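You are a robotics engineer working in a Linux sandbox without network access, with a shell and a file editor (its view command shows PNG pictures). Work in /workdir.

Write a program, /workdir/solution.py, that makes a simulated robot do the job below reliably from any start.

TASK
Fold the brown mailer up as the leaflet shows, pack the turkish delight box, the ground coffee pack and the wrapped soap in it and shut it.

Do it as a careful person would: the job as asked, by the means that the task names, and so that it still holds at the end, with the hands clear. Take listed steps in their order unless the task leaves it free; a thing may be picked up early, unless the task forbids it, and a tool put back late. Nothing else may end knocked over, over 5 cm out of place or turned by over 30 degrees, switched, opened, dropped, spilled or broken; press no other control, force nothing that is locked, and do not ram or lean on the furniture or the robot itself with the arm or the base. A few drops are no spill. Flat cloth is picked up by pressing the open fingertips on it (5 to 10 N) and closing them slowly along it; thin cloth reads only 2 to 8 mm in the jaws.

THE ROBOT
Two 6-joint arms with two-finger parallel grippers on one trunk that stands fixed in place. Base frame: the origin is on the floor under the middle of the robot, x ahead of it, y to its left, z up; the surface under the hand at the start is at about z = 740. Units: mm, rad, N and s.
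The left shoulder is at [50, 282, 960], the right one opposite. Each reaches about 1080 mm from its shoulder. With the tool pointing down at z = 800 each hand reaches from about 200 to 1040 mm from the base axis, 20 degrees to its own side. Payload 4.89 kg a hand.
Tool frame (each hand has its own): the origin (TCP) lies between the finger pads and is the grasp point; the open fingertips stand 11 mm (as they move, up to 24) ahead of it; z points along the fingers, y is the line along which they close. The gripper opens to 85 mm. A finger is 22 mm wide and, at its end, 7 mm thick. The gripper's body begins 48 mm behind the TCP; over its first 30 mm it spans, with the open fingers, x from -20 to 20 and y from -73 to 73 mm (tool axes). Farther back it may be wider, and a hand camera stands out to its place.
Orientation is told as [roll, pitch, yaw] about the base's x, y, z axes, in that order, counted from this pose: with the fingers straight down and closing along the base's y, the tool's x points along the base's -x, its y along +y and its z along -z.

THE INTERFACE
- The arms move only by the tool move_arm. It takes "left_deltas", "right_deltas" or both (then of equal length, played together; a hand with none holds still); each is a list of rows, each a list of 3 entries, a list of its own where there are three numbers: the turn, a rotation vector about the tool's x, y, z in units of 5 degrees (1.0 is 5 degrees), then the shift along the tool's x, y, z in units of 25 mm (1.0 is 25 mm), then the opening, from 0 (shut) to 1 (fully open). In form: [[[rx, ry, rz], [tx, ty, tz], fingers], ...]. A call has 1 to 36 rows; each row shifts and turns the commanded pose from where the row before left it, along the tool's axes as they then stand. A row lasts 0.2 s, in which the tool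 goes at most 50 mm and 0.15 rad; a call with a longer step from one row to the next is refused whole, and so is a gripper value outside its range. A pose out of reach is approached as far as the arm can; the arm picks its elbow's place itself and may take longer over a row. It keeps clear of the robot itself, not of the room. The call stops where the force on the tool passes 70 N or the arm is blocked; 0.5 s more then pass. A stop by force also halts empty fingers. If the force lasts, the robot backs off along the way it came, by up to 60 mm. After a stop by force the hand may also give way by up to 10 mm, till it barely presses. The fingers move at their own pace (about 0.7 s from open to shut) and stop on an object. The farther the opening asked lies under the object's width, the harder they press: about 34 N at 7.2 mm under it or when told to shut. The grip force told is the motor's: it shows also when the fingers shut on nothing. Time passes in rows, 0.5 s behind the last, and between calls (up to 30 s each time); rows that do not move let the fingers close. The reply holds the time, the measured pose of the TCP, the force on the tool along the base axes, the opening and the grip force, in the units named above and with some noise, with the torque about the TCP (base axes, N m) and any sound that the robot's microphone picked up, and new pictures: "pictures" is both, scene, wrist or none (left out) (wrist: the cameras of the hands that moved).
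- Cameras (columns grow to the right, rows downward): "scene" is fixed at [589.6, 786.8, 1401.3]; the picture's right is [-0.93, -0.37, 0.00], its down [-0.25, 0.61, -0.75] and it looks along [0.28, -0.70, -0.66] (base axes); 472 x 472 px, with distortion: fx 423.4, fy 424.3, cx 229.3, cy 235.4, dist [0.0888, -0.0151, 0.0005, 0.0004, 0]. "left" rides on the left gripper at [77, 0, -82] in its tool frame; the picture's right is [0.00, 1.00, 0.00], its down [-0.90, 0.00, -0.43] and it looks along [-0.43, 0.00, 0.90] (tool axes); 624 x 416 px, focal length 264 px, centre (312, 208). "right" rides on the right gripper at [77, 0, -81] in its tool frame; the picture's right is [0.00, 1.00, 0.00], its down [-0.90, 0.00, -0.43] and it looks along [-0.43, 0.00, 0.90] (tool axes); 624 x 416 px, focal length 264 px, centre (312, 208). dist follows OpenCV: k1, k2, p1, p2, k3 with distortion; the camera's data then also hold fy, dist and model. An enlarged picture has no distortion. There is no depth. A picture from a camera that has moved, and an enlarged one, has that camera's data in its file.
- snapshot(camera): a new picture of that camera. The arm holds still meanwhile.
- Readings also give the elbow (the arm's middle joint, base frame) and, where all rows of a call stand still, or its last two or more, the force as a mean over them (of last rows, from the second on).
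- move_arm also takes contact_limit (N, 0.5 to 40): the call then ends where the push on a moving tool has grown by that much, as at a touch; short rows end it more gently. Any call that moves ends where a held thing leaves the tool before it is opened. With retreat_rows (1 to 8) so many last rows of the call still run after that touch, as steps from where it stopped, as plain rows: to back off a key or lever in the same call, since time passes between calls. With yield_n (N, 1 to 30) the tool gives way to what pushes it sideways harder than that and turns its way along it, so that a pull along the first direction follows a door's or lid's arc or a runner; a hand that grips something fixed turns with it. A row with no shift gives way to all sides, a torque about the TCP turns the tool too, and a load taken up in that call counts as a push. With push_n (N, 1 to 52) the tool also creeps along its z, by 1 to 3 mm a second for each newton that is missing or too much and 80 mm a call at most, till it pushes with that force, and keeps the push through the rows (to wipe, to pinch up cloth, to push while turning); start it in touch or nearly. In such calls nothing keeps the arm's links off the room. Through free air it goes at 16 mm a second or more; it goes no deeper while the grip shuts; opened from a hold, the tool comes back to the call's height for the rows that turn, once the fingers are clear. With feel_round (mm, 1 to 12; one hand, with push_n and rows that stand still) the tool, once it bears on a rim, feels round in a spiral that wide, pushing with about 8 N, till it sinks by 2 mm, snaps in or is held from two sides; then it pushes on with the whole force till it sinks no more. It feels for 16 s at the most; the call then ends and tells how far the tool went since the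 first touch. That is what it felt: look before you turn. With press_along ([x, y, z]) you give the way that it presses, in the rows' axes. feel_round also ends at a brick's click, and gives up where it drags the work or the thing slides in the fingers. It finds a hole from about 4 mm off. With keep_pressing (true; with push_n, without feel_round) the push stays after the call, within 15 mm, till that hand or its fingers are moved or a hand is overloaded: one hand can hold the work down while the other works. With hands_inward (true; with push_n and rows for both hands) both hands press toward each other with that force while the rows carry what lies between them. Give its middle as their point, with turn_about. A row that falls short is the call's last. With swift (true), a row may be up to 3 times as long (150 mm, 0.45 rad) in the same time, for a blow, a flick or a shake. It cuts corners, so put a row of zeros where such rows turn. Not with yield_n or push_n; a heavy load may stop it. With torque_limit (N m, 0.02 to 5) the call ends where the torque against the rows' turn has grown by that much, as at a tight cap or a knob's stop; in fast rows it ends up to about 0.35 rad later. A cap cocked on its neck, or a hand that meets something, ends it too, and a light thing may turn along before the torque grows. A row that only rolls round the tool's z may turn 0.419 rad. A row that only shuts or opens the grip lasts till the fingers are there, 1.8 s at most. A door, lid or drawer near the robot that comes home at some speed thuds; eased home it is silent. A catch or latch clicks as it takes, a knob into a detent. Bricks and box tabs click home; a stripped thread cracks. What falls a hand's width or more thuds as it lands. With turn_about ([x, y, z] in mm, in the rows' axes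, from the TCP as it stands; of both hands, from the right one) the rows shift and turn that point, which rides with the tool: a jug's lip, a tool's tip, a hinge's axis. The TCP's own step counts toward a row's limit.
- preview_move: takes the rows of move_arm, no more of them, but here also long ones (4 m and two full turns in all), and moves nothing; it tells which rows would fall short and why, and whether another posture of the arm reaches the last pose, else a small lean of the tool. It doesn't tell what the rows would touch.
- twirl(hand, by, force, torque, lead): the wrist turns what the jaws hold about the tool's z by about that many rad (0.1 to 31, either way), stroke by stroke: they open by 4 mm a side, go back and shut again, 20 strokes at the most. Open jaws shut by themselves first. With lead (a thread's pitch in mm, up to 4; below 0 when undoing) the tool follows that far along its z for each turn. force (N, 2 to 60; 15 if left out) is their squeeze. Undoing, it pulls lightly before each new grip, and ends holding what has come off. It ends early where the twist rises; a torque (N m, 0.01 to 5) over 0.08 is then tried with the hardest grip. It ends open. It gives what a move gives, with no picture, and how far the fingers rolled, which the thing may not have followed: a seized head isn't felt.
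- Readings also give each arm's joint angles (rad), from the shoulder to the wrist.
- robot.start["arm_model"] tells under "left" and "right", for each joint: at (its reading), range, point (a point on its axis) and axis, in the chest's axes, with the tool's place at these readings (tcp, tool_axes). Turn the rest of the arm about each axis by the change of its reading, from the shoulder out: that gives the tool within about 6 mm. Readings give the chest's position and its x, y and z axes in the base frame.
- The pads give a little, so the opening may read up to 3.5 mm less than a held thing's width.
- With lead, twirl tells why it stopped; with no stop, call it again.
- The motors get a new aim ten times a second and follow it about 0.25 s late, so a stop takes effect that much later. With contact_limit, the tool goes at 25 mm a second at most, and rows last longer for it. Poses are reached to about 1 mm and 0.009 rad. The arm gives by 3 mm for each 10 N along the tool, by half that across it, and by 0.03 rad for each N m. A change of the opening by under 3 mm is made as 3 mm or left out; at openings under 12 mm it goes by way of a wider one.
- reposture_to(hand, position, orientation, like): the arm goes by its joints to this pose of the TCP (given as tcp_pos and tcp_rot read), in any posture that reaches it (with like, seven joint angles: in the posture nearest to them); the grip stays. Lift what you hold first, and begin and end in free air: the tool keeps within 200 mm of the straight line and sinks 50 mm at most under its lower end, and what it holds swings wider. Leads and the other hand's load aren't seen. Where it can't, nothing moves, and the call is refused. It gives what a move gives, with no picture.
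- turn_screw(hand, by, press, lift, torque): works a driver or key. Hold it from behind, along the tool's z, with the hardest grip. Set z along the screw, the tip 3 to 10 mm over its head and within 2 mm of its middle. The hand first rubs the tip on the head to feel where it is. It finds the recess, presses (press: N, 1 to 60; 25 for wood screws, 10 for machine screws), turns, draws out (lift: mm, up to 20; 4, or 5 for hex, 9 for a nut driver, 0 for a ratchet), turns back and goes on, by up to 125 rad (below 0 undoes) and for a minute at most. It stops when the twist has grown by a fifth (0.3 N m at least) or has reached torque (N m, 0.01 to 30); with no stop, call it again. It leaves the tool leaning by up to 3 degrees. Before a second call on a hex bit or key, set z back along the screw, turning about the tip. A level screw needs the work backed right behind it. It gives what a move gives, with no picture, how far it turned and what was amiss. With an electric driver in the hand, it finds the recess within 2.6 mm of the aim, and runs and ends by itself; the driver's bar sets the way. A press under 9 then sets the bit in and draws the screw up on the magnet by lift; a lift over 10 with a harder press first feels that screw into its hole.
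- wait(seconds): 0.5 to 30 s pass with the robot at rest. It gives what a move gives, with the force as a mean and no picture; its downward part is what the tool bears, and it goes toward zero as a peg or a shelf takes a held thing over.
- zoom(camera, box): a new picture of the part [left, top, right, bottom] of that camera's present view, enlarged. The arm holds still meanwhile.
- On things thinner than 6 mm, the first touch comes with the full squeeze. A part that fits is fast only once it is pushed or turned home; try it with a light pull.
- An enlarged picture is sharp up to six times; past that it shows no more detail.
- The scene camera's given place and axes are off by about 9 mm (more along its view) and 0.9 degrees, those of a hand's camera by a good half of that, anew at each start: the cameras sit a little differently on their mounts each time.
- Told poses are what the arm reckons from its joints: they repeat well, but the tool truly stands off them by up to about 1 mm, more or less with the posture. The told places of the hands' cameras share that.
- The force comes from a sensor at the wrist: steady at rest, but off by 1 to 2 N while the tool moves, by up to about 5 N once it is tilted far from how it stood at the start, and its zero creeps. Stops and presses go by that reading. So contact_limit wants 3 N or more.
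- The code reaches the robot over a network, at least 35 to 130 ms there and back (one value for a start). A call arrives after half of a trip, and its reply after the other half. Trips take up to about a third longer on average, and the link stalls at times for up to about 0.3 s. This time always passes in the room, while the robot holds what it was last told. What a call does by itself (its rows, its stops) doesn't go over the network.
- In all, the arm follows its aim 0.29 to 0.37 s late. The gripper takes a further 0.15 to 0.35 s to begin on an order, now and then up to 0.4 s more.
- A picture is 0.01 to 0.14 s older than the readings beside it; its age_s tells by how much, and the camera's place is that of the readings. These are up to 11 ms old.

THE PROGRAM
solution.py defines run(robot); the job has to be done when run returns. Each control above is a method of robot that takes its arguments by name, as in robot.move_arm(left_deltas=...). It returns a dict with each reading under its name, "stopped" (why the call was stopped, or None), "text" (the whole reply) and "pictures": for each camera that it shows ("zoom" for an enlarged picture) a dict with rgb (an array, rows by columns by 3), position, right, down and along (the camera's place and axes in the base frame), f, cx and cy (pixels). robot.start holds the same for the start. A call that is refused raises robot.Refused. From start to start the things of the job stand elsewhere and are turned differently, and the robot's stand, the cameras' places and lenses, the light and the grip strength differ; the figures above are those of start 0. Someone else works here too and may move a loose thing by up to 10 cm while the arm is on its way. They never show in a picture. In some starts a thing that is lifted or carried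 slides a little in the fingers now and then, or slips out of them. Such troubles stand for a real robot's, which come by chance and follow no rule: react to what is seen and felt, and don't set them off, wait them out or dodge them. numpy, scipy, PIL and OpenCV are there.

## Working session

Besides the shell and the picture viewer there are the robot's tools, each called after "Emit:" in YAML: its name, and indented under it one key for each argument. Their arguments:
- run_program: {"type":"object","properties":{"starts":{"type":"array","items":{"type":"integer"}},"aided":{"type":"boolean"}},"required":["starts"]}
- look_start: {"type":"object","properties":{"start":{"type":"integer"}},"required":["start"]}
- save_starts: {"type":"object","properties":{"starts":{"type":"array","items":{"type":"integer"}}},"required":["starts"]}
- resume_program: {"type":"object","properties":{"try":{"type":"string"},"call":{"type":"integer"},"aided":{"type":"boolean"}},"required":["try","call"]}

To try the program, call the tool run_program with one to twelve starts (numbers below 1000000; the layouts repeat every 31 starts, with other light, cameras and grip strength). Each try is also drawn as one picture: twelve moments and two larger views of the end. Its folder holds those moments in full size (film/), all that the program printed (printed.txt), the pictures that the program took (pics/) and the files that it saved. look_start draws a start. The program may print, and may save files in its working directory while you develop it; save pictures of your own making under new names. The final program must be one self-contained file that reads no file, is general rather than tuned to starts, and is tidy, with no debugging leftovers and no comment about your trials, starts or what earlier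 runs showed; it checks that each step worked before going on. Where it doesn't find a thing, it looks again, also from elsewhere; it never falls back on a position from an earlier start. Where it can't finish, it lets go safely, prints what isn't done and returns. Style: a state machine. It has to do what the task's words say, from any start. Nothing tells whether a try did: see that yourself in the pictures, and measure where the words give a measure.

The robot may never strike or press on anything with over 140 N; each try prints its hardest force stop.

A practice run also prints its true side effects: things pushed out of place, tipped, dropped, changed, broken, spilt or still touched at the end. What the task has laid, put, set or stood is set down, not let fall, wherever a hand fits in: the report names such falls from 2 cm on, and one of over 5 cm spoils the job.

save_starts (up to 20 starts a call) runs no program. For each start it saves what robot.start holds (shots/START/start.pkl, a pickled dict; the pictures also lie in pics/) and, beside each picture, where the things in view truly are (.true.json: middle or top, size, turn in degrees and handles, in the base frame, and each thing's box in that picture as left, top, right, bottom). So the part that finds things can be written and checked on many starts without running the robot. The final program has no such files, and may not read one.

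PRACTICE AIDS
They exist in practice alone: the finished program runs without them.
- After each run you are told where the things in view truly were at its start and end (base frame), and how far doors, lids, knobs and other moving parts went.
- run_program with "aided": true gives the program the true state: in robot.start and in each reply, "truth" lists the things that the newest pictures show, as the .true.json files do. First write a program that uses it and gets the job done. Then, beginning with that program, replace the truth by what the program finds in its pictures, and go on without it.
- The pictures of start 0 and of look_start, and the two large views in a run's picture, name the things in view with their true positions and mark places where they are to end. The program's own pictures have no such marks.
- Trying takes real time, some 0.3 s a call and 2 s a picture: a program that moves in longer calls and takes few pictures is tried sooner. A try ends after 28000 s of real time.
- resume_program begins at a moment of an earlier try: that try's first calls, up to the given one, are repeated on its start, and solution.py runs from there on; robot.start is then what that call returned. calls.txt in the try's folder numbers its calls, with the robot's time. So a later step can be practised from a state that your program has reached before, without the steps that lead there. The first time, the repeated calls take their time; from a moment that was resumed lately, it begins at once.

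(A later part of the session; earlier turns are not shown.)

```bash
cd /workdir; cat src/c1_model.py src/c2_view.py src/c3_find.py
```

```text
# ---------------------------------------------------------------- the mailer's shape

Panel = namedtuple("Panel", "parent hinge axis outline")


def oblong(x0, x1, y0, y1):
    return [(x0, y0), (x1, y0), (x1, y1), (x0, y1)]


def mailer_panels():
    """The panels as they lie in the flat blank. Each folds up about the hinge to its parent."""
    tuck = [(243.5, 84), (288, 80), (297, 76), (300, 68)]
    ear = [(3, 0), (3, 56), (42, 56), (55, 36), (61, 0)]
    wing = [(126, 87.3), (128, 103), (135, 114), (150, 127), (176, 143), (216, 143), (238, 87.3)]
    panels = {
        "base": Panel(None, (0, 0), (0, 1, 0), oblong(-61.5, 61.5, -98.2, 98.2)),
        "front": Panel("base", (-61.5, 0), (0, 1, 0), oblong(-124.3, -61.5, -95, 95)),
        "back": Panel("base", (61.5, 0), (0, -1, 0), oblong(61.5, 124.6, -95, 95)),
        "lid": Panel("back", (124.6, 0), (0, -1, 0), oblong(124.6, 243.5, -87.3, 87.3)),
        "tuck": Panel("lid", (243.5, 0), (0, -1, 0), tuck + [(x, -y) for x, y in tuck[::-1]]),
    }
    for side in HAND:
        for name, parent, hinge, outline in (
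                ("front ear", "front", 95, [(-61.5 - height, 95 + depth) for height, depth in ear]),
                ("back ear", "back", 95, [(61.5 + height, 95 + depth) for height, depth in ear]),
                ("outer", "base", 98.2, oblong(-63.5, 63.5, 98.2, 161.4)),
                ("top", ("outer", side), 161.4, oblong(-59.5, 59.5, 161.4, 168)),
                ("inner", ("top", side), 168, [(-59.5, 168), (59.5, 168), (57, 228.5), (-57, 228.5)]),
                ("wing", "lid", 87.3, wing)):
            panels[name, side] = Panel(parent, (0, hinge * side), (side, 0, 0), [(x, y * side) for x, y in outline])
    return panels


PANELS = mailer_panels()


def along_outline(outline, spacing):
    """Points round a polygon at z = 0, and its direction at each."""
    corners = np.c_[np.array(outline, float), np.zeros(len(outline))]
    points, directions = [], []
    for start, end in zip(corners, np.roll(corners, -1, 0)):
        length = np.linalg.norm(end - start)
        count = int(round(length / spacing))
        points += [start + (end - start) * (step + 0.5) / count for step in range(count)]
        directions += [(end - start) / length] * count
    return np.array(points), np.array(directions)


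RIMS = {name: along_outline(panel.outline, 5) for name, panel in PANELS.items()}


def placed_panels(folds):
    """The turn and the shift of each panel in the mailer's frame, at these angles of the creases."""
    placed = {None: (np.eye(3), vec(0, 0, 1.5))}
    for name, panel in PANELS.items():
        turn, shift = placed[panel.parent]
        fold, hinge = about(panel.axis, folds.get(name, 0)), vec(*panel.hinge, 0)
        placed[name] = (turn @ fold, shift + turn @ (hinge - fold @ hinge))
    del placed[None]
    return placed


def hidden(points, eye, placed):
    """Which of the points lie behind a panel, seen from the eye."""
    covered = np.zeros(len(points), bool)
    for name, (turn, shift) in placed.items():
        far, near = (points - shift) @ turn, (eye - shift) @ turn
        behind = np.flatnonzero(far[:, 2] * np.sign(near[2]) < -2)
        crossing = near[:2] + (far[behind, :2] - near[:2]) * near[2] / (near[2] - far[behind, 2:])
        corners = np.array(PANELS[name].outline, float)
        sides = np.roll(corners, -1, 0) - corners
        leftward = sides[:, 0] * (crossing[:, 1:] - corners[:, 1]) - sides[:, 1] * (crossing[:, :1] - corners[:, 0])
        covered[behind[(leftward > 0).all(1) | (leftward < 0).all(1)]] = True
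    return covered


def mailer_edges(folds, eye):
    """Points on the edges and creases that can be seen from the eye, and their directions."""
    placed = placed_panels(folds)
    points, directions = [], []
    for name, (turn, shift) in placed.items():
        rim = RIMS[name][0] @ turn.T + shift
        facing = (eye - rim) @ turn[:, 2] / np.linalg.norm(eye - rim, axis=1)
        points.append(rim + 1.5 * facing[:, None] * turn[:, 2])
        directions.append(RIMS[name][1] @ turn.T)
    points, directions = np.vstack(points), np.vstack(directions)
    seen = ~hidden(points, eye, placed)
    return points[seen], directions[seen]


def between(name, least, most):
    """The ways in which a crease may stand."""
    return [{name: angle} for angle in range(least, most + 1, 2)]


def side_shapes(side):
    """The ways in which a side may stand: straight, curled but sprung open, or locked."""
    shapes = [(outer, 0, 0) for outer in range(0, 50, 4)] + [(outer, *curl) for outer in range(32, 91, 4) for curl in ((40, 60), (50, 85))]
    return [{(name, side): angle for name, angle in zip(("outer", "top", "inner"), shape)} for shape in shapes + [(90, 90, 90)]]


def lid_shapes():
    """The ways in which a lid that has been brought forward may stand: ajar with the tuck flap out, or down with it in."""
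    shapes = [(lid, tuck) for lid in range(16, 77, 4) for tuck in (50, 60, 70)] + [(lid, 89) for lid in range(78, 93, 2)]
    return [{"lid": lid, "tuck": tuck} for lid, tuck in shapes]


# ---------------------------------------------------------------- the goods

Good = namedtuple("Good", "name depth span height hue")
DELIGHT = Good("turkish delight box", 85, 52, 22, 38)
COFFEE = Good("ground coffee pack", 45, 70, 20, -27)
SOAP = Good("wrapped soap", 42, 60, 20, -124)
GOODS = (DELIGHT, COFFEE, SOAP)
CARD_COLOUR, TINT_IN_BOX = vec(0.11, -0.2), vec(0.12, -0.11)
TRAY_HALF, TRAY_FLOOR = 127, 4


def good_edges(good, floor, eye):
    """Points on the printed border and on the outline of a good, seen from the eye, and their directions."""
    (rim, rim_directions), (border, border_directions) = (
        along_outline(oblong(inset - good.depth / 2, good.depth / 2 - inset, inset - good.span / 2, good.span / 2 - inset), spacing)
        for inset, spacing in ((0, 5), (3.3, 2.5)))
    rim[:, 2] = floor + good.height * (((eye - rim) * np.cross(rim_directions, (0, 0, 1))).sum(1) < 0)
    border[:, 2] = floor + good.height
    return np.vstack([rim, border]), np.vstack([rim_directions, border_directions])

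# ---------------------------------------------------------------- pictures

class View:
    """A hand camera's picture, with a map of its edges for each of several directions."""

    DIRECTIONS = 12
    FINE, MEDIUM, COARSE = (1.3, 5), (2.2, 7), (3.5, 11)

    def __init__(self, picture, mount=np.zeros(6)):
        self.picture, self.rgb = picture, picture["rgb"]
        self.remount(mount)
        light = cv2.GaussianBlur(np.log(self.rgb.astype(np.float32) + 10), (0, 0), 1.0)
        x, y, xx, xy, yy = (cv2.Sobel(light, cv2.CV_32F, *order, scale=scale) for order, scale in (
            ((1, 0), 1 / 8), ((0, 1), 1 / 8), ((2, 0), 1 / 2), ((1, 1), 1 / 2), ((0, 2), 1 / 2)))
        energy = []
        for angle in np.arange(self.DIRECTIONS) * 180 / self.DIRECTIONS:
            u, v = float(-sin(angle)), float(cos(angle))
            energy.append(((u * x + v * y) ** 2 + (u * u * xx + 2 * u * v * xy + v * v * yy) ** 2).mean(2))
        energy = np.array(energy)
        self.slopes = energy / (energy + 3 * np.roll(energy, self.DIRECTIONS // 2, 0) + 0.025 ** 2)
        self.maps = {}

    def remount(self, mount):
        """Corrects the told place by the camera's offset on its mount: a shift in mm and a turn in mrad."""
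        told = np.array([self.picture[name] for name in ("right", "down", "along")], float)
        self.eye = vec(*self.picture["position"]) + mount[:3] @ told
        self.axes = cv2.Rodrigues(mount[3:] / 1000)[0] @ told

    def project(self, points):
        seen = (points - self.eye) @ self.axes.T
        scale = self.picture["f"] / np.maximum(seen[..., 2], 1)
        return self.picture["cx"] + scale * seen[..., 0], self.picture["cy"] + scale * seen[..., 1]

    def ground(self, column, row, height):
        """The point at this height over the table that a pixel shows."""
        ray = vec(column - self.picture["cx"], row - self.picture["cy"], self.picture["f"]) @ self.axes
        return self.eye + ray * (TABLE + height - self.eye[2]) / min(ray[2], -1e-3)

    def sample(self, image, points):
        column, row = self.project(points)
        return ndimage.map_coordinates(image, [row, column], order=1, cval=np.nan)

    def colours(self):
        """The logarithms of red and of blue over green."""
        light = np.log(cv2.GaussianBlur(self.rgb.astype(np.float32), (0, 0), 1.5) + 3)
        return light[..., ::2] - light[..., 1:2]

    def evidence(self, points, directions, blur=FINE):
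        """How well the picture shows an edge of that direction at each point; about 0 where there is none."""
        if blur not in self.maps:
            maps = [cv2.GaussianBlur(slope, (0, 0), blur[0]) - cv2.GaussianBlur(slope, (0, 0), blur[1]) for slope in self.slopes]
            self.maps[blur] = np.array(maps + maps[:1])
        column, row = self.project(points)
        next_column, next_row = self.project(points + directions)
        angle = np.arctan2(next_row - row, next_column - column) % np.pi * self.DIRECTIONS / np.pi
        return ndimage.map_coordinates(self.maps[blur], [angle, row, column], order=int(points.ndim == 2))

# ---------------------------------------------------------------- finding things

Sighting = namedtuple("Sighting", "frame folds score")


def climb(score, start, scale):
    """The values near the start at which the score is highest."""
    start, scale = vec(*start), vec(*scale)
    options = dict(xtol=0.03, ftol=1e-4)
    return start + scale * minimize(lambda step: -score(start + scale * step), np.zeros(len(start)), method="Powell", options=options).x


def shown(view, edges, frame, blur=View.FINE):
    points, directions = edges
    return view.evidence(frame.points(points), directions @ rz(frame.yaw).T, blur)


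def best_frame(view, edges_from, guess, reach, turn, step):
    """Searches round the guess for the frame in which the edges fit the picture best, and tells how well."""
    edges = edges_from(guess.local(view.eye))
    points, directions = (part[::len(part) // 300 + 1] for part in edges)
    shifts = np.arange(-(reach // step), reach // step + 1) * step
    yaw_step = np.degrees(step / np.percentile(np.linalg.norm(points[:, :2], axis=1), 75))
    yaws = guess.yaw + np.arange(-(turn // yaw_step), turn // yaw_step + 1) * yaw_step
    origins = guess.origin + np.array([[(x, y, 0) for y in shifts] for x in shifts])
    scores = np.array([view.evidence(origins[:, :, None] + points @ rz(yaw).T, directions @ rz(yaw).T, View.COARSE).sum(2) for yaw in yaws])
    peaks = np.argwhere(scores == ndimage.maximum_filter(scores, 3))
    found = []
    for yaw, x, y in sorted(peaks, key=lambda peak: -scores[tuple(peak)])[:5]:
        frame = Frame(*origins[x, y, :2], yaws[yaw])
        edges = edges_from(frame.local(view.eye))
        for blur in (View.MEDIUM, View.FINE):
            frame = Frame(*climb(lambda values: shown(view, edges, Frame(*values), blur).sum(), frame, (1, 1, yaw_step / step)))
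        found.append((shown(view, edges, frame).mean(), frame))
    return max(found)


def find_mailer(view, guess, folds, doubts, reach, turn):
    """The mailer's frame and the angles of its creases. Each doubt lists the ways in which some of them may stand."""
    def fit(frame, angles, blur):
        return shown(view, mailer_edges({**folds, **angles}, frame.local(view.eye)), frame, blur)
    frame = best_frame(view, lambda eye: mailer_edges(folds, eye), guess, reach, turn, 6)[1]
    angles = {}
    for options in doubts:
        angles.update(max(options, key=lambda option: fit(frame, {**angles, **option}, View.MEDIUM).sum()))
    values = climb(lambda trial: fit(Frame(*trial[:3]), dict(zip(angles, trial[3:])), View.FINE).sum(),
                   (*frame, *angles.values()), (1, 1, 0.4, *np.ones(len(angles))))
    frame, angles = Frame(*values[:3]), dict(zip(angles, values[3:]))
    return Sighting(frame, {**folds, **angles}, fit(frame, angles, View.FINE).mean())


def calibrate(views, settled, frame):
    """Finds how a camera sits on its mount from its views of the flat blank, helped by views of a known camera."""
    edges = {view: mailer_edges({}, frame.local(view.eye)) for view in views + settled}
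    spread = vec(5, 5, 5, 8, 8, 8)

    def score(values, blur):
        for view in views:
            view.remount(values[3:])
        return sum(shown(view, edges[view], Frame(*values[:3]), blur).sum() for view in edges) - np.sum((values[3:] / spread) ** 2) / 4
    values = vec(*frame, *np.zeros(6))
    for blur in (View.COARSE, View.MEDIUM, View.FINE):
        values = climb(lambda trial: score(trial, blur), values, (1, 1, 0.3, 1, 1, 1, 3, 3, 3))
    score(values, View.FINE)
    frame = Frame(*values[:3])
    return values[3:], frame, min(shown(view, edges[view], frame).mean() for view in edges)


def white_balance(view, blank):
    """The colour that a white thing has in this camera, told from the colour of the blank's base."""
    spots = blank.points(np.array([(x, y, 3) for x in range(-45, 46, 10) for y in range(-80, 81, 10)]))
    return vec(*(np.nanmedian(view.sample(colour, spots)) for colour in np.moveaxis(view.colours(), 2, 0))) - CARD_COLOUR


def find_table(views, blank):
    """A frame on the table's front edge, where the grey floor gives way to wood."""
    along = np.array([(0, y, 0) for y in np.arange(-450, 451, 6.0) + blank.y])
    warmths = [(view, np.subtract(*np.moveaxis(view.colours(), 2, 0))) for view in views]

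    def contrast(values, gap):
        line = Frame(values[0], 0, values[1])
        return sum(np.nansum(np.clip(view.sample(warmth, line.points(along + vec(gap, 0, 0)))
                                     - view.sample(warmth, line.points(along - vec(gap, 0, 0))), -0.15, 0.15)) for view, warmth in warmths)
    rough = max(((x, yaw) for x in np.arange(blank.x - 330, blank.x, 5) for yaw in np.arange(-9, 10, 1.5)), key=lambda values: contrast(values, 7))
    x, yaw = climb(lambda values: contrast(values, 1.5), climb(lambda values: contrast(values, 4), rough, (1, 0.2)), (1, 0.2))
    return Frame(x, 0, yaw) if contrast((x, yaw), 7) > 6 else None


def find_good(view, white, good, floor_at):
    """How well the good shows, and its frame, whose y lies along its span: a patch of its colour with the edges of its shape."""
    colour = (view.colours() - white) @ (1, 1j) / np.exp(1j * np.radians(good.hue))
    like = ((np.abs(np.angle(colour, deg=True)) < 20) & (np.abs(colour) > 0.12)).astype(np.float32)
    count, _, stats, middles = cv2.connectedComponentsWithStats((cv2.blur(like, (7, 7)) > 0.5).astype(np.uint8))
    face = np.array([(x * good.depth, y * good.span, good.height) for x in np.linspace(-0.4, 0.4, 7) for y in np.linspace(-0.4, 0.4, 7)])
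    found = []
    for patch in range(1, count):
        middle = view.ground(*middles[patch], good.height)
        floor = floor_at(middle)
        area = stats[patch, cv2.CC_STAT_AREA] * (np.linalg.norm(middle - view.eye) / view.picture["f"]) ** 2
        if floor is not None and 0.2 < area / (good.depth * good.span) < 4:
            score, frame = best_frame(view, lambda eye: good_edges(good, floor, eye), Frame(*middle[:2], 20), 18, 90, 3)
            filled = np.nan_to_num(view.sample(like, frame.points(face + vec(0, 0, floor)))).mean()
            if filled > 0.4:
                found.append((score, frame))
    return max(found, default=(0, None))


def find_tray(view, white, table):
    """The tray's frame: a bright, colourless square on the table."""
    cells = np.array([[(x, y, 10) for y in np.arange(-600, 400, 4.0)] for x in np.arange(4, 440, 4.0)])
    tint = view.sample(np.linalg.norm(view.colours() - white, axis=2), table.points(cells))
    light = view.sample(view.rgb.mean(2), table.points(cells))
    pale = ndimage.binary_opening((tint < 0.075) & (light > 0.7 * np.nanpercentile(light, 90)), iterations=2)
    patches, count = ndimage.label(pale)
    for patch in range(1, count + 1):
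        middle, size, yaw = cv2.minAreaRect(cells[patches == patch][:, :2].astype(np.float32))
        if np.abs(vec(*size) - 2 * TRAY_HALF).max() < 30:
            return table.child(*middle, (yaw + 45) % 90 - 45)
    return None
```

```bash
cd /workdir; cat src/d_job.py
```

```text
# ---------------------------------------------------------------- the moves, in the mailer's frame

FRONT, BACK = -1, 1
EAR = {FRONT: "front ear", BACK: "back ear"}
LID_HINGE = vec(61.5, 0, 64.5)
FLAT_GRIP = Way(vec(-95, -15, 1.5), ry(-90) @ tool(90, 0, -35), 0)
FLAT_READY = Way(vec(-170, -130, 150), tool(45, -30, -15), 40)
CURL = ((26, 26, 50, 0, 7), (40, 40, 48, 0, 7), (60, 60, 45, 0, 7), (78, 80, 42, 0, 7),
        (90, 105, 40, 20, 7), (90, 130, 36, 50, 7), (90, 155, 32, 64, 4), (90, 172, 30, 62, 0))
Berth = namedtuple("Berth", "x y roll pitch")
BERTHS = {DELIGHT: Berth(4, 50, 15, 0), COFFEE: Berth(28, -30, -8, -3), SOAP: Berth(-21, -29, -5, 7)}


def parked(side):
    return Way(vec(-50, 200 * side, 175), tool(0, -10, 25 * side), 85)


def lookout(side):
    return Way(vec(-38, 70 * side, 225), tool(0, -10, 12 * side), 85)


def wall_grip(side):
    return Way(vec(-61.5, 42 * side, 27), tool(-90 * side, 0, 28 * side), 0)


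def wing_grip(side, wing, lid):
    grip = Way(LID_HINGE + vec(0, 122 * side, 70), tool(-90 * side, 0, 30 * side), 0)
    return grip.turned(rz(wing * side), LID_HINGE + vec(0, 87.3 * side, 0)).turned(ry(-lid), LID_HINGE)


def wall_push(end, angle, radius, y, axes):
    """The fingertips on the outer face of the front or the back wall."""
    along, normal = vec(end * cos(angle), 0, sin(angle)), vec(end * sin(angle), 0, -cos(angle))
    return touching(vec(end * 61.5, y, 1.5) + radius * along + 1.5 * normal, normal, axes)


def inner_face(side, outer, inner):
    """The point that is pushed on the inner wall, by the directions of the outer and the inner wall."""
    top = min(outer + 90, inner)
    y, z = (vec(98.2, 1.5) + 63.2 * vec(cos(outer), sin(outer)) + 6.6 * vec(cos(top), sin(top))
            + 46 * vec(cos(inner), sin(inner)) + 1.5 * vec(sin(inner), -cos(inner)))
    return vec(0, y * side, z)


def curl(side, outer, inner, lean, width, pad):
    """The inner finger on the inner wall, with so much of the finger between its pad and the wall."""
    axes = tool(0, -15, lean * side)
    return Way(inner_face(side, outer, inner) + side * axes[:, 1] * (width / 2 + pad), axes, width)


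def straddle(lid, tuck, on_lid, on_tuck, wider=0):
    """One fingertip on the lid and one on the tuck flap, so far from the crease between them."""
    back = LID_HINGE + ry(-lid) @ vec(1.5, -5, 118.9 - on_lid)
    front = LID_HINGE + ry(-lid) @ (vec(0, -5, 118.9) + ry(-tuck) @ vec(1.5, 0, on_tuck))
    turn = ry(np.degrees(np.arctan2(front[2] - back[2], back[0] - front[0])))
    return Way((back + front) / 2 + turn @ vec(wider / 2, 9, 5), turn @ tool(90, 0, -32), np.linalg.norm(back - front) + wider)


class Moves:
    """What the hands do to the mailer, which stands in the frame `box`."""

    def __init__(self, robot):
        self.arms = Arms(robot)
        self.box = None

    def go(self, paths, **options):
        return self.arms.go(self.box, paths, **options)

    def settle(self, paths):
        self.arms.settle(self.box, paths)

    def here(self, side):
        return self.arms.where(side, self.box)

    def park(self, *sides):
        paths = {side: [parked(side)] for side in sides if np.linalg.norm(self.here(side).tip - parked(side).tip) > 12}
        if paths:
            self.settle(paths)

    def pinch(self, side, name, way, opening):
        """Takes a panel between the pads, and the mailer lines up with them."""
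        ready = way.opened(opening)
        self.settle({side: [ready.backed(75), ready.backed(45)]})
        if self.go({side: [ready]}, step=5, contact_limit=12):
            raise Trouble(f"the fingers met something on their way to the {name}")
        self.go({side: [way.opened(8, 4), way.opened(0), way.opened(0, 2)]})
        self.arms.take(side, name, 1.2, 5)

    def let_go(self, side):
        if self.arms.held.pop(side, None):
            way = self.here(side).opened(36, 2)
            self.go({side: [way, way.opened(36).backed(60), way.shifted(0, 110 * side, 110)]})
        self.park(side)

    def drag(self, goal):
        """Slides the blank with two fingertips, which slip: it lags a little, and turns only as it travels."""
        down = Way(vec(15, 0, -2), tool(0, -10), 85)
        travel = np.linalg.norm(goal.origin - self.box.origin)
        turn = np.clip(goal.yaw - self.box.yaw, -0.14 * travel, 0.14 * travel)
        shift = self.box.local(goal.point(*FLAT_GRIP.tip)) - FLAT_GRIP.turned(rz(turn), down.tip).tip
        end = down.turned(rz(2.4 * turn), down.tip).shifted(*(shift * (1.17 + 5 / np.linalg.norm(shift))))
        self.go({LEFT: [down.shifted(0, 0, 35), down.shifted(0, 0, 10), down._replace(rows=2)]})
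        self.go({LEFT: [end._replace(rows=int(np.linalg.norm(shift) / 9) + 2), end.shifted(0, 0, 12), end.shifted(0, 0, 22), end.shifted(0, 0, 60)]})
        self.box = self.box.child(*shift[:2], turn)

    def slide(self, side, goal):
        """Brings the held mailer to another place."""
        if not self.box.near(goal, 6, 1.5):
            grip, self.box = self.here(side), goal
            self.go({side: [grip]}, step=12)

    def bend_back_wall(self):
        """Lifts the base by the front wall while the left hand pins the back wall down."""
        def swing(angles):
            self.go({RIGHT: [grip.turned(ry(angle), vec(61.5, 0, 1.5)) for angle in angles]})
        grip = self.here(RIGHT)
        pin = touching(vec(108, 55, 3), vec(0, 0, 1), tool(-90, 18, 10))
        self.go({LEFT: [pin.shifted(0, 0, 80), pin.shifted(0, 0, 8), pin.shifted(0, 0, -3.5)._replace(rows=3)]})
        swing([*range(7, 85, 7), *range(77, 34, -7)])
        self.go({LEFT: [pin.shifted(0, 0, 25), pin.shifted(0, 170, 60)]})
        swing(range(28, -1, -7))

    def flatten(self, side, end, y, axes):
        """Presses a wall over as far as it goes, so that it springs back to upright."""
        low = wall_push(end, 160, 54, y, axes)
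        for height in (11, 7, 3):
            low = low._replace(tip=vec(*low.tip[:2], height))
            self.go({side: [low._replace(rows=4), low._replace(rows=10)]})
            if self.box.local(self.arms.measured(side).tip)[2] < 22:
                break
        self.go({side: [wall_push(end, 140, 56, y, axes)._replace(rows=3)]})

    def push_back_wall(self):
        def arc(angle, radius=120, y=118):
            axes = tool(0, ramp(angle, (30, 90), (-15, 8)), ramp(y, (10, 118), (8, ramp(angle, (90, 135), (60, 30)))))
            return wall_push(BACK, angle, radius, y, axes)
        inward = [arc(135, 120, 60), arc(138, 105, 10), arc(140, 56, 10)]
        self.go({LEFT: [Way(vec(30, 215, 140), arc(17).axes, 0), arc(17).shifted(-30, 50, 50), arc(17).shifted(-10, 45, 0), arc(17)]})
        self.go({LEFT: [arc(angle) for angle in range(27, 136, 9)] + inward})
        self.flatten(LEFT, BACK, 10, inward[-1].axes)
        self.go({LEFT: inward[1::-1] + [arc(angle) for angle in range(135, 89, -15)] + [arc(90).shifted(0, 90, 0)]})

    def hold_side_down(self):
        way = touching(vec(8, 196, 4), vec(0, 0, 1), tool(-90, 0, 20))._replace(width=70)
        self.go({LEFT: [way.shifted(0, 0, 70), way.shifted(0, 0, 12), way._replace(rows=2)]})
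        self.arms.press(LEFT, 32)

    def bend_front_wall(self):
        grip = self.here(RIGHT)
        swing = [grip.turned(ry(angle), vec(-61.5, 0, 1.5)) for angle in [*range(8, 105, 8), *range(96, 55, -8)]]
        self.go({RIGHT: swing})
        del self.arms.held[RIGHT]
        self.go({RIGHT: [swing[-1].opened(30, 2), swing[-1].opened(30).backed(55)]})

    def push_front_wall(self):
        def arc(angle):
            return wall_push(FRONT, angle, ramp(angle, (90, 140), (48, 56)), -25, tool(90, ramp(angle, (60, 140), (-60, -16)), -22))
        self.go({RIGHT: [arc(25).backed(30), arc(35)] + [arc(angle) for angle in range(50, 141, 10)]})
        self.flatten(RIGHT, FRONT, -25, arc(140).axes)
        self.go({RIGHT: [arc(angle) for angle in range(125, 79, -15)] + [arc(80).shifted(-10, 0, 60)]})

    def push_ear(self, side, end):
        def arc(angle):
            along, normal = vec(-end * sin(angle), side * cos(angle), 0), vec(end * cos(angle), side * sin(angle), 0)
            if end == BACK:
                height, axes = 20, tool(0, ramp(angle, (20, 70), (0, -14)), 53 * side)
            else:
                height, axes = 28, tool(0, ramp(angle, (90, 160), (-15, -4)), side * ramp(angle, (90, 160), (25, 10)))
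            way = touching(vec(end * 61.5, 95 * side, 0) + 41 * along + 1.5 * normal, normal, axes)
            return way._replace(tip=vec(*way.tip[:2], height))
        start = arc(0).shifted(58 * end, -6 * side, 0)
        self.go({side: [start.backed(85), start]})
        self.go({side: [arc(angle) for angle in range(0, 166, 15)] + [arc(165)._replace(rows=2)]})
        self.go({side: [arc(150).backed(5), arc(140).backed(40), arc(135).backed(150)]})

    def right_back_wall(self, side):
        """Pushes the back wall upright by the lid's wing, or its ear would stand too high for the side to roll over it."""
        def arc(angle):
            return wall_push(BACK, angle, 120, 118 * side, tool(0, -4, 52 * side))
        self.go({side: [Way(vec(30, 215 * side, 150), arc(68).axes, 0), arc(68).shifted(0, 70 * side, 10), arc(68),
                        arc(95)._replace(rows=6), arc(95)._replace(rows=2), arc(90), arc(88).shifted(0, 90 * side, 0)]})

    def curl_side(self, side):
        """The other hand tips the mailer so that a finger gets under the side, lifts it and curls it over the ears."""
        grip = self.here(-side)
        tilted = [grip.turned(rx(angle * side), vec(0, -99 * side, 0)) for angle in (7, 14)]
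        under = Way(vec(0, 205 * side, 36), tool(0, -15, 50 * side), 0)
        self.go({-side: tilted, side: [under.shifted(0, 60 * side, 60), under.shifted(0, 45 * side, 4)]})
        self.go({side: [under]})
        self.go({-side: [tilted[0], grip], side: [curl(side, *CURL[0])]})
        self.go({side: [curl(side, *stage) for stage in CURL[1:]]}, step=20)

    def catch_side(self, side):
        """Takes a curled side that has sprung open between the fingers again."""
        outside = Way(vec(0, 150 * side, 65), tool(0, -15, 55 * side), 85)
        self.go({side: [outside.backed(70).shifted(0, 0, 30), outside.backed(40), outside]})
        self.go({side: [outside.shifted(0, -73 * side, 0), curl(side, *CURL[-1])]}, step=10)

    def lock_side(self, side):
        """Squeezes the inner wall to the outer one. The inner finger rises, so that the tabs ride over the floor."""
        def clamp(inner):
            lean = ramp(inner, (195, 243, 270), (30, -6, 2))
            axes, point = tool(0, -15, lean * side), inner_face(side, 90, inner)
            point[2] = max(point[2], ramp(inner, (243, 270), (24, 26)))
            width = (100 - abs(point[1])) / cos(lean)
            return Way(point + side * axes[:, 1] * width / 2, axes, width, 2)
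        for angles in ((185, 200, 215, 225, 235, 243), (250, 257), (263, 270)):
            self.go({side: [clamp(inner) for inner in angles]})

    def seat_side(self, side):
        """While the fingers hold the two walls together, the palm presses on their top till the tabs are in their slots."""
        over = Way(vec(38, 95 * side, 36), tool(0, -45), 15)
        self.go({side: [over]}, step=10)
        self.go({side: [over.opened(8, 2), over.opened(8, 2)]})
        thickness = self.arms.width(side)
        if thickness < 13:
            self.go({side: [over.opened(8).shifted(0, 0, -34)]}, step=2, contact_limit=30)
        free = self.here(side).shifted(0, 0, 5).opened(30)
        self.go({side: [free._replace(rows=3), free.backed(40), free.backed(60).shifted(0, 0, 50), free.shifted(-60, 90 * side, 110)]})
        if not 6 < thickness < 13:
            raise Trouble(f"the {HAND[side]} inner wall does not lie against the outer one")

    def push_tuck(self):
        def arc(angle):
            turn = ry(3 - angle)
            point = LID_HINGE + ry(3) @ vec(0, -68, 118.9) + turn @ vec(1.5, 0, 44)
            return touching(point, turn @ vec(1, 0, 0), tool(0, ramp(angle, (0, 120), (8, -12)), 20))
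        start = arc(0).shifted(25, 0, 0)
        self.go({LEFT: [Way(vec(0, 150, 280), start.axes, 0), start.shifted(0, 0, 55), start]})
        self.go({LEFT: [arc(angle) for angle in range(0, 121, 12)], RIGHT: [wing_grip(RIGHT, 8, -3)]})
        self.go({LEFT: [arc(angle) for angle in range(105, 59, -15)] + [arc(60).shifted(-10, 0, 35), arc(60).shifted(-10, 190, 35)]})

    def enter_wings(self, wings):
        """Both hands turn the wings in, from these angles, and tip the lid till the wings are between the side walls."""
        self.go({side: [wing_grip(side, angle, -3) for angle in np.linspace(wings[side], 96, 13)] for side in HAND})
        self.go({side: [wing_grip(side, 96, angle) for angle in range(0, 46, 5)] for side in HAND})

    def leave_wing(self, side):
        last = wing_grip(side, 88, 45)
        del self.arms.held[side]
        self.go({side: [last, last.opened(24, 2), last.opened(24).backed(55), Way(vec(-80, 190 * side, 170), tool(0, -30, 15 * side), 24)]})

    def take_lid(self, lid, tuck):
        """The right hand straddles the lid and the tuck flap, so that the lid cannot spring back and draw the wings out."""
        first = straddle(lid, tuck, 22, 37, 20)
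        self.settle({RIGHT: [first.shifted(-10, -130, 45), first.shifted(0, 0, 35), first.shifted(0, 0, 14)]})
        self.go({RIGHT: [first, straddle(min(lid + 1, 54), tuck + 4, 22, 37)]}, step=10)

    def press_lid(self, tucked):
        """With the left hand behind the box, the right bends the tuck flap in and brings the lid down."""
        def push(lid, slope, width):
            back = LID_HINGE + ry(-lid) @ vec(1.5, -5, 71)
            return Way(back + ry(slope) @ vec(-width / 2, 9, 5), ry(slope) @ tool(90, 0, -32), width)
        stop = Way(vec(72.5, 15, 36), tool(0, 28, 20), 85)
        self.go({LEFT: [Way(vec(50, 200, 90), stop.axes, 85), stop.shifted(14, 150, 10), stop.shifted(12, 0, 3), stop]})
        paths = ([straddle(47, 75, 24, 37), straddle(54, 80, 32, 36)],
                 [straddle(54, 95, 42, 34), straddle(54, 105, 46, 33), straddle(54, 118, 48, 32)],
                 [straddle(62, 117, 48, 32), straddle(70, 108, 48, 32)],
                 [push(70, -12, 62), push(71, -5, 75), push(74, 2, 75), push(93, 2, 75)])
        if tucked:
            self.settle({RIGHT: [push(55, 2, 75)]})
            paths = [paths[-1][-1:]]
        for path in paths:
            if self.go({RIGHT: path}, step=5, contact_limit=18):
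                break
        end = self.here(RIGHT)
        self.go({RIGHT: [end.shifted(-5, 0, 50), end.shifted(0, -150, 120)],
                 LEFT: [stop.shifted(12, 0, 5), stop.shifted(14, 150, 10), Way(vec(50, 200, 90), stop.axes, 85)]})
```

```bash
cd /workdir; cat src/e_states.py
```

```text
# ---------------------------------------------------------------- the job

class State(Enum):
    SURVEY = "finding the mailer and the goods"
    RAISE_BACK = "creasing the back wall"
    STAND_BACK = "standing the back wall up"
    STAND_FRONT = "standing the front wall up"
    FOLD_EARS = "folding the ears in"
    ROLL_SIDES = "rolling the side walls over the ears"
    PACK = "packing the goods"
    CREASE_TUCK = "creasing the tuck flap"
    SHUT = "shutting the lid"
    DONE = "nothing"


class Job(Moves):
    """Each state does one step, checks it and names the next state. A step that fails is tried again."""

    TRIES = 5
    SEEN, SURE = 0.07, 0.11

    def __init__(self, robot):
        super().__init__(robot)
        self.robot = robot
        self.mounts = {side: np.zeros(6) for side in HAND}
        self.white = self.table = self.tray = None
        self.folds = {}
        self.locked, self.packed = [], []
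        self.carried = None
        self.failures = 0

    def run(self, state=State.SURVEY):
        while state is not State.DONE:
            try:
                state, self.failures = getattr(self, state.name.lower())(), 0
            except (Trouble, self.robot.Refused) as trouble:
                self.failures += 1
                print(f"Trouble in {state.value}: {trouble}")
                self.withdraw()
                if self.failures == self.TRIES:
                    steps = list(State)
                    print("Not done:", "; ".join(step.value for step in steps[steps.index(state):-1]))
                    return
        print("The mailer is folded, packed and shut.")

    # ---- looking

    def view(self, side, frame=None, way=None):
        if way is not None:
            self.arms.settle(frame, {side: [way]})
        return View(self.robot.snapshot(camera=HAND[side])["pictures"][HAND[side]], self.mounts[side])

    def sight(self, view, doubts):
        """Searches where the mailer was, and all round if it does not show clearly there."""
        near = find_mailer(view, self.box, self.folds, doubts, 12, 5)
        if near.score > self.SURE:
            return near
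        far = find_mailer(view, self.box, self.folds, doubts, 130, 40)
        return far if far.score > 1.15 * near.score else near

    def look(self, side, *doubts, spot=None):
        """Finds the mailer anew and measures the creases that are in doubt. Gives the view."""
        spot = spot or lookout(side)
        for way in (spot, spot, spot.shifted(-40, 40 * side, 90), spot):
            view = self.view(side, self.box, way)
            sighting = self.sight(view, doubts)
            if sighting.score > self.SEEN:
                stayed = sighting.frame.near(self.box, 40, 15)
                self.box, self.folds = sighting.frame, sighting.folds
                if stayed:
                    return view
        raise Trouble("the mailer is not to be seen")

    def check(self, name, least):
        if self.folds[name] < least:
            raise Trouble(f"the {name} crease stands at only {self.folds[name]:.0f} degrees")

    def lies_in_box(self, good):
        def floor_at(point):
            return 3 if np.abs(self.box.local(point)[:2] / (60, 90)).max() < 1 else None
        views = (self.look(RIGHT, spot=spot) for spot in (lookout(RIGHT), lookout(RIGHT).shifted(25, 70, 0)))
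        return any(find_good(view, self.white + TINT_IN_BOX, good, floor_at)[0] > self.SEEN for view in views)

    def floor_at(self, point):
        """The height of what a good lies on at this point, or None off the table and in the box."""
        x, y, _ = self.table.local(point)
        if not 0 < x < 450 or np.abs(self.box.local(point)[:2] / (70, 105)).max() < 1 or abs(y - self.tray.y) > 400:
            return None
        return TRAY_FLOOR if np.abs(self.tray.local(point)[:2]).max() < TRAY_HALF else 0

    def good_in(self, view, good):
        score, frame = find_good(view, self.white, good, self.floor_at)
        return frame._replace(yaw=(frame.yaw + 70) % 180 - 70) if score > self.SEEN else None

    # ---- places and holds

    def spot(self, depth, clearance, least):
        """A place so deep on the table and so far to the left of the tray."""
        tray_edge = self.table.local(self.tray.origin)[1] + TRAY_HALF * (cos(self.tray.yaw) + abs(sin(self.tray.yaw)))
        return self.table.child(depth, max(tray_edge + clearance, least))

    def folding_spot(self):
        return self.spot(62, 245, 235)

    def packing_spot(self):
        return self.spot(66, 165, 130)

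    def hold(self, side, name, grip, opening):
        """Takes the mailer by the front wall and sees that the grip sits right."""
        self.pinch(side, name, grip, opening)
        self.look(-side)
        if np.linalg.norm(self.here(side).tip - grip.tip) > 12:
            raise Trouble(f"the grip on the {name} is askew")

    def hold_blank(self):
        """Slides the flat front wall over the table's edge, where the right hand can take it."""
        if self.arms.holds(RIGHT, "blank"):
            return
        spot = self.folding_spot()
        self.arms.go(spot, {RIGHT: [parked(RIGHT).shifted(-60, -90, 30)]})
        for _ in range(7):
            self.look(LEFT)
            x, y, _ = spot.local(self.box.point(*FLAT_GRIP.tip)) - FLAT_GRIP.tip
            if -13 < x < 4 and -30 < y < 50 and -15 < self.box.yaw - spot.yaw < 28:
                self.go({RIGHT: [FLAT_READY]})
                self.hold(RIGHT, "blank", FLAT_GRIP, 40)
                return self.slide(RIGHT, spot)
            self.drag(spot.child(-4, 0 if np.hypot(x, y) > 8 else 60))
        raise Trouble("the blank does not follow the fingers")

    def hold_box(self, side, spot):
        if not self.arms.holds(side, "front wall"):
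            self.let_go(-side)
            self.look(side)
            self.hold(side, "front wall", wall_grip(side), 50)
        self.slide(side, spot)

    def place_box(self):
        if not self.box.near(self.packing_spot(), 12, 5):
            self.hold_box(RIGHT, self.packing_spot())
        self.let_go(RIGHT)
        self.park(LEFT)

    def hold_wing(self, side):
        if not self.arms.holds(side, "wing"):
            self.look(side, between("lid", -14, 30), between(("wing", side), -10, 60))
            self.go({side: [Way(vec(10, 190 * side, 215), tool(-45 * side, 0, 20 * side), 50)]})
            self.pinch(side, "wing", wing_grip(side, self.folds["wing", side], self.folds["lid"] + self.folds["back"] - 90), 80)

    def withdraw(self):
        """Sets down what is carried, lets go and takes both hands clear."""
        for step, side in ((self.put_back, RIGHT), (self.back_off, RIGHT), (self.back_off, LEFT), (self.park, RIGHT), (self.park, LEFT)):
            try:
                if self.table:
                    step(side)
            except (Trouble, self.robot.Refused) as trouble:
                print("Trouble in withdrawing:", trouble)

    def put_back(self, side):
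        carried, self.carried = self.carried, None
        if carried and self.arms.held.get(side):
            high = TABLE + 115 - self.arms.aim[side].tip[2]
            self.arms.go(ROOM, {side: [self.arms.where(side).shifted(0, 0, high), carried.shifted(0, 0, 105), carried.shifted(0, 0, 20)]})
            self.arms.go(ROOM, {side: [carried]}, step=4, contact_limit=6)

    def back_off(self, side):
        self.arms.held.pop(side, None)
        way = self.here(side)
        if way.tip[2] < 170:
            way = way.opened(min(85, self.arms.width(side) + 12 * (self.arms.width(side) > 1)), 3)
            self.go({side: [way, way.backed(80), way.backed(80).shifted(0, 30 * side, 70)]})
            self.arms.aim[side] = self.arms.measured(side)

    # ---- the states

    def survey(self):
        self.arms.go(ROOM, {RIGHT: [Way(vec(560, -300, 260), tool(), 85)]})
        for y, height in ((260, 280), (420, 340), (60, 340)):
            view = self.view(LEFT, ROOM, Way(vec(630, y, height), tool(0, -5), 85))
            sighting = find_mailer(view, Frame(770, y, 0), {}, (), 170, 60)
            if sighting.score > self.SEEN:
                break
        else:
            raise Trouble("the mailer is not to be seen")
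        blank = sighting.frame._replace(yaw=0)
        lefts = [self.view(LEFT, blank, lookout(LEFT).turned(rz(yaw), vec(45, 70, 0)).shifted(0, y, rise))
                 for yaw, y, rise in ((55, -60, -30), (0, -40, 0), (-60, -40, 50))]
        self.arms.go(blank, {LEFT: [parked(LEFT).shifted(-30, 40, 60)]})
        rights = [self.view(RIGHT, blank, way) for way in (Way(vec(-50, -130, 235), tool(0, -12, -20), 85), Way(vec(10, -150, 215), tool(55, -12, -18), 85))]
        left, frame, _ = calibrate(lefts, [], sighting.frame)
        right, self.box, score = calibrate(rights, lefts, frame)
        if score < self.SEEN:
            raise Trouble("the views of the blank do not agree")
        self.mounts = {LEFT: left, RIGHT: right}
        self.white = white_balance(rights[0], self.box)
        table = find_table(lefts, self.box)
        if not table:
            raise Trouble("the table's edge is not to be seen")
        for y in (-160, -300, -30):
            self.tray = find_tray(self.view(RIGHT, table, Way(vec(150, y, 250), tool(0, -8), 85)), self.white, table)
            if self.tray:
                self.table = table
                return State.RAISE_BACK
        raise Trouble("the tray is not to be seen")

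    def raise_back(self):
        self.hold_blank()
        self.bend_back_wall()
        self.park(LEFT)
        self.folds["back"] = 30
        self.look(LEFT, between("back", 0, 60))
        self.check("back", 20)
        return State.STAND_BACK

    def stand_back(self):
        self.hold_blank()
        self.park(LEFT)
        self.push_back_wall()
        self.park(LEFT)
        self.folds.update({"back": 94, (EAR[BACK], LEFT): -37, (EAR[BACK], RIGHT): -37})
        self.look(LEFT, between("back", 40, 110))
        self.check("back", 85)
        return State.STAND_FRONT

    def stand_front(self):
        flat = self.folds.get("front", 0) < 25
        if flat:
            self.hold_blank()
        else:
            self.look(LEFT, between("front", 25, 110))
            self.go({RIGHT: [FLAT_READY]})
        self.park(LEFT)
        self.hold_side_down()
        if flat:
            self.bend_front_wall()
            self.folds["front"] = 50
        self.push_front_wall()
        self.arms.unpress(LEFT)
        self.park(LEFT, RIGHT)
        self.folds.update({"front": 92, (EAR[FRONT], LEFT): -37, (EAR[FRONT], RIGHT): -37})
        self.look(LEFT, between("front", 30, 110), between("back", 80, 104))
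        self.park(LEFT)
        self.check("front", 82)
        return State.FOLD_EARS

    def open_ears(self, side):
        return [end for end in EAR if self.folds[EAR[end], side] < 68]

    def fold_ears(self):
        side = LEFT if self.open_ears(LEFT) else RIGHT
        self.hold_box(-side, self.folding_spot())
        for end in self.open_ears(side):
            self.park(side)
            self.push_ear(side, end)
            self.folds[EAR[end], side] = 85
        self.look(side, between("back", 70, 100), *(between((name, side), -45, 105) for name in EAR.values()))
        if self.open_ears(side):
            raise Trouble(f"an ear on the {HAND[side]} stands out")
        return State.FOLD_EARS if self.open_ears(RIGHT) else State.ROLL_SIDES

    def roll_sides(self):
        side = LEFT if self.locked else RIGHT
        if self.failures:
            self.look(side, side_shapes(side))
            self.park(side)
        self.hold_box(-side, self.folding_spot())
        self.right_back_wall(side)
        self.arms.heard = ""
        if self.folds.get(("top", side), 0) + self.folds.get(("inner", side), 0) < 50:
            self.curl_side(side)
        else:
            self.catch_side(side)
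        self.lock_side(side)
        self.seat_side(side)
        self.folds.update({"back": 89, **{(name, side): 90 for name in ("outer", "top", "inner", *EAR.values())}})
        if "click" not in self.arms.heard:
            raise Trouble(f"the tabs on the {HAND[side]} did not click home")
        self.locked.append(side)
        return State.PACK if len(self.locked) == 2 else State.ROLL_SIDES

    def pack(self):
        good = GOODS[len(self.packed)]
        self.place_box()
        if not (self.failures and self.lies_in_box(good)):
            self.pick(good)
            self.lay(good)
            if not self.lies_in_box(good):
                raise Trouble(f"the {good.name} is not to be seen in the mailer")
        self.packed.append(good)
        return State.CREASE_TUCK if len(self.packed) == len(GOODS) else State.PACK

    def pick(self, good):
        middle = self.table.local(self.tray.origin)[1]
        for y, height in ((middle, 250), (middle - 120, 290), (middle + 120, 290)):
            lying = self.good_in(self.view(RIGHT, self.table, Way(vec(150, y, height), tool(0, -8), 85)), good)
            if lying:
                break
        else:
            raise Trouble(f"the {good.name} is not to be seen")
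        for _ in range(3):
            ready = Way(vec(0, 0, self.floor_at(lying.origin) + 8), tool(0, -15), min(85, good.span + 22))
            before, lying = lying, self.good_in(self.view(RIGHT, lying, ready.opened(85).shifted(0, 0, 60)), good)
            if not lying or lying.near(before, 15, 15):
                break
        if not lying or not lying.near(before, 15, 15):
            raise Trouble(f"the {good.name} is no longer where it was")
        self.arms.go(lying, {RIGHT: [ready.shifted(0, 0, 25)]})
        if self.arms.go(lying, {RIGHT: [ready]}, step=5, contact_limit=6):
            raise Trouble(f"the fingers met something on their way to the {good.name}")
        grip = ready.opened(good.span - 4)
        self.arms.go(lying, {RIGHT: [grip._replace(rows=2), grip._replace(rows=2)]})
        self.arms.take(RIGHT, good.name, good.span - 2.8, good.span + 3)
        self.carried = self.arms.where(RIGHT)
        self.arms.go(lying, {RIGHT: [grip.shifted(0, 0, 35)]})

    def lay(self, good):
        """Sets a good on the box's floor. It goes in tilted, so that the hand clears the walls."""
        berth = BERTHS[good]
        grip = Way(vec(0, 0, 8), tool(0, -15), good.span - 4)
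        corner = (abs(sin(berth.roll)) * good.span + abs(sin(berth.pitch)) * good.depth) / 2
        laid = grip.turned(rx(berth.roll) @ ry(berth.pitch), vec(0, 0, 0)).shifted(berth.x, berth.y, 3 + corner)
        self.go({RIGHT: [Way(vec(-15, -245, 105), grip.axes, grip.width)]})
        self.look(LEFT, spot=parked(LEFT))
        self.view(RIGHT)
        self.go({RIGHT: [laid.shifted(-12, -12 * np.sign(berth.y), 85), laid.shifted(0, -3 * np.sign(berth.y), 30), laid.shifted(0, 0, 12)]})
        self.go({RIGHT: [laid.shifted(0, 0, -1)]}, step=4, contact_limit=6)
        self.carried = None
        del self.arms.held[RIGHT]
        free = self.here(RIGHT).opened(good.span + 7)
        self.go({RIGHT: [free._replace(rows=4), free._replace(rows=2), free.backed(30), free.backed(110)]})

    def crease_tuck(self):
        self.place_box()
        self.hold_wing(RIGHT)
        self.push_tuck()
        self.folds.update({"tuck": 60, "lid": 87 - self.folds["back"], ("wing", RIGHT): 8})
        self.look(LEFT, between("tuck", 0, 90))
        self.check("tuck", 45)
        return State.SHUT

    def shut(self):
        if self.folds["lid"] > 35:
            self.look(RIGHT, lid_shapes())
        if self.folds["lid"] < 35:
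            self.hold_wing(RIGHT)
            self.hold_wing(LEFT)
            self.enter_wings({side: self.folds["wing", side] for side in HAND})
            self.folds.update({"lid": 45, ("wing", LEFT): 89, ("wing", RIGHT): 89})
            self.leave_wing(RIGHT)
            self.take_lid(43, 62)
            self.leave_wing(LEFT)
        elif self.folds["lid"] < 77:
            self.take_lid(self.folds["lid"], self.folds["tuck"])
        self.press_lid(tucked=self.folds["lid"] >= 77)
        self.park(LEFT, RIGHT)
        self.folds.update({"lid": 90, "tuck": 89})
        self.look(LEFT, lid_shapes())
        self.park(LEFT)
        self.check("lid", 86)
        return State.DONE


def run(robot):
    Job(robot).run()
```

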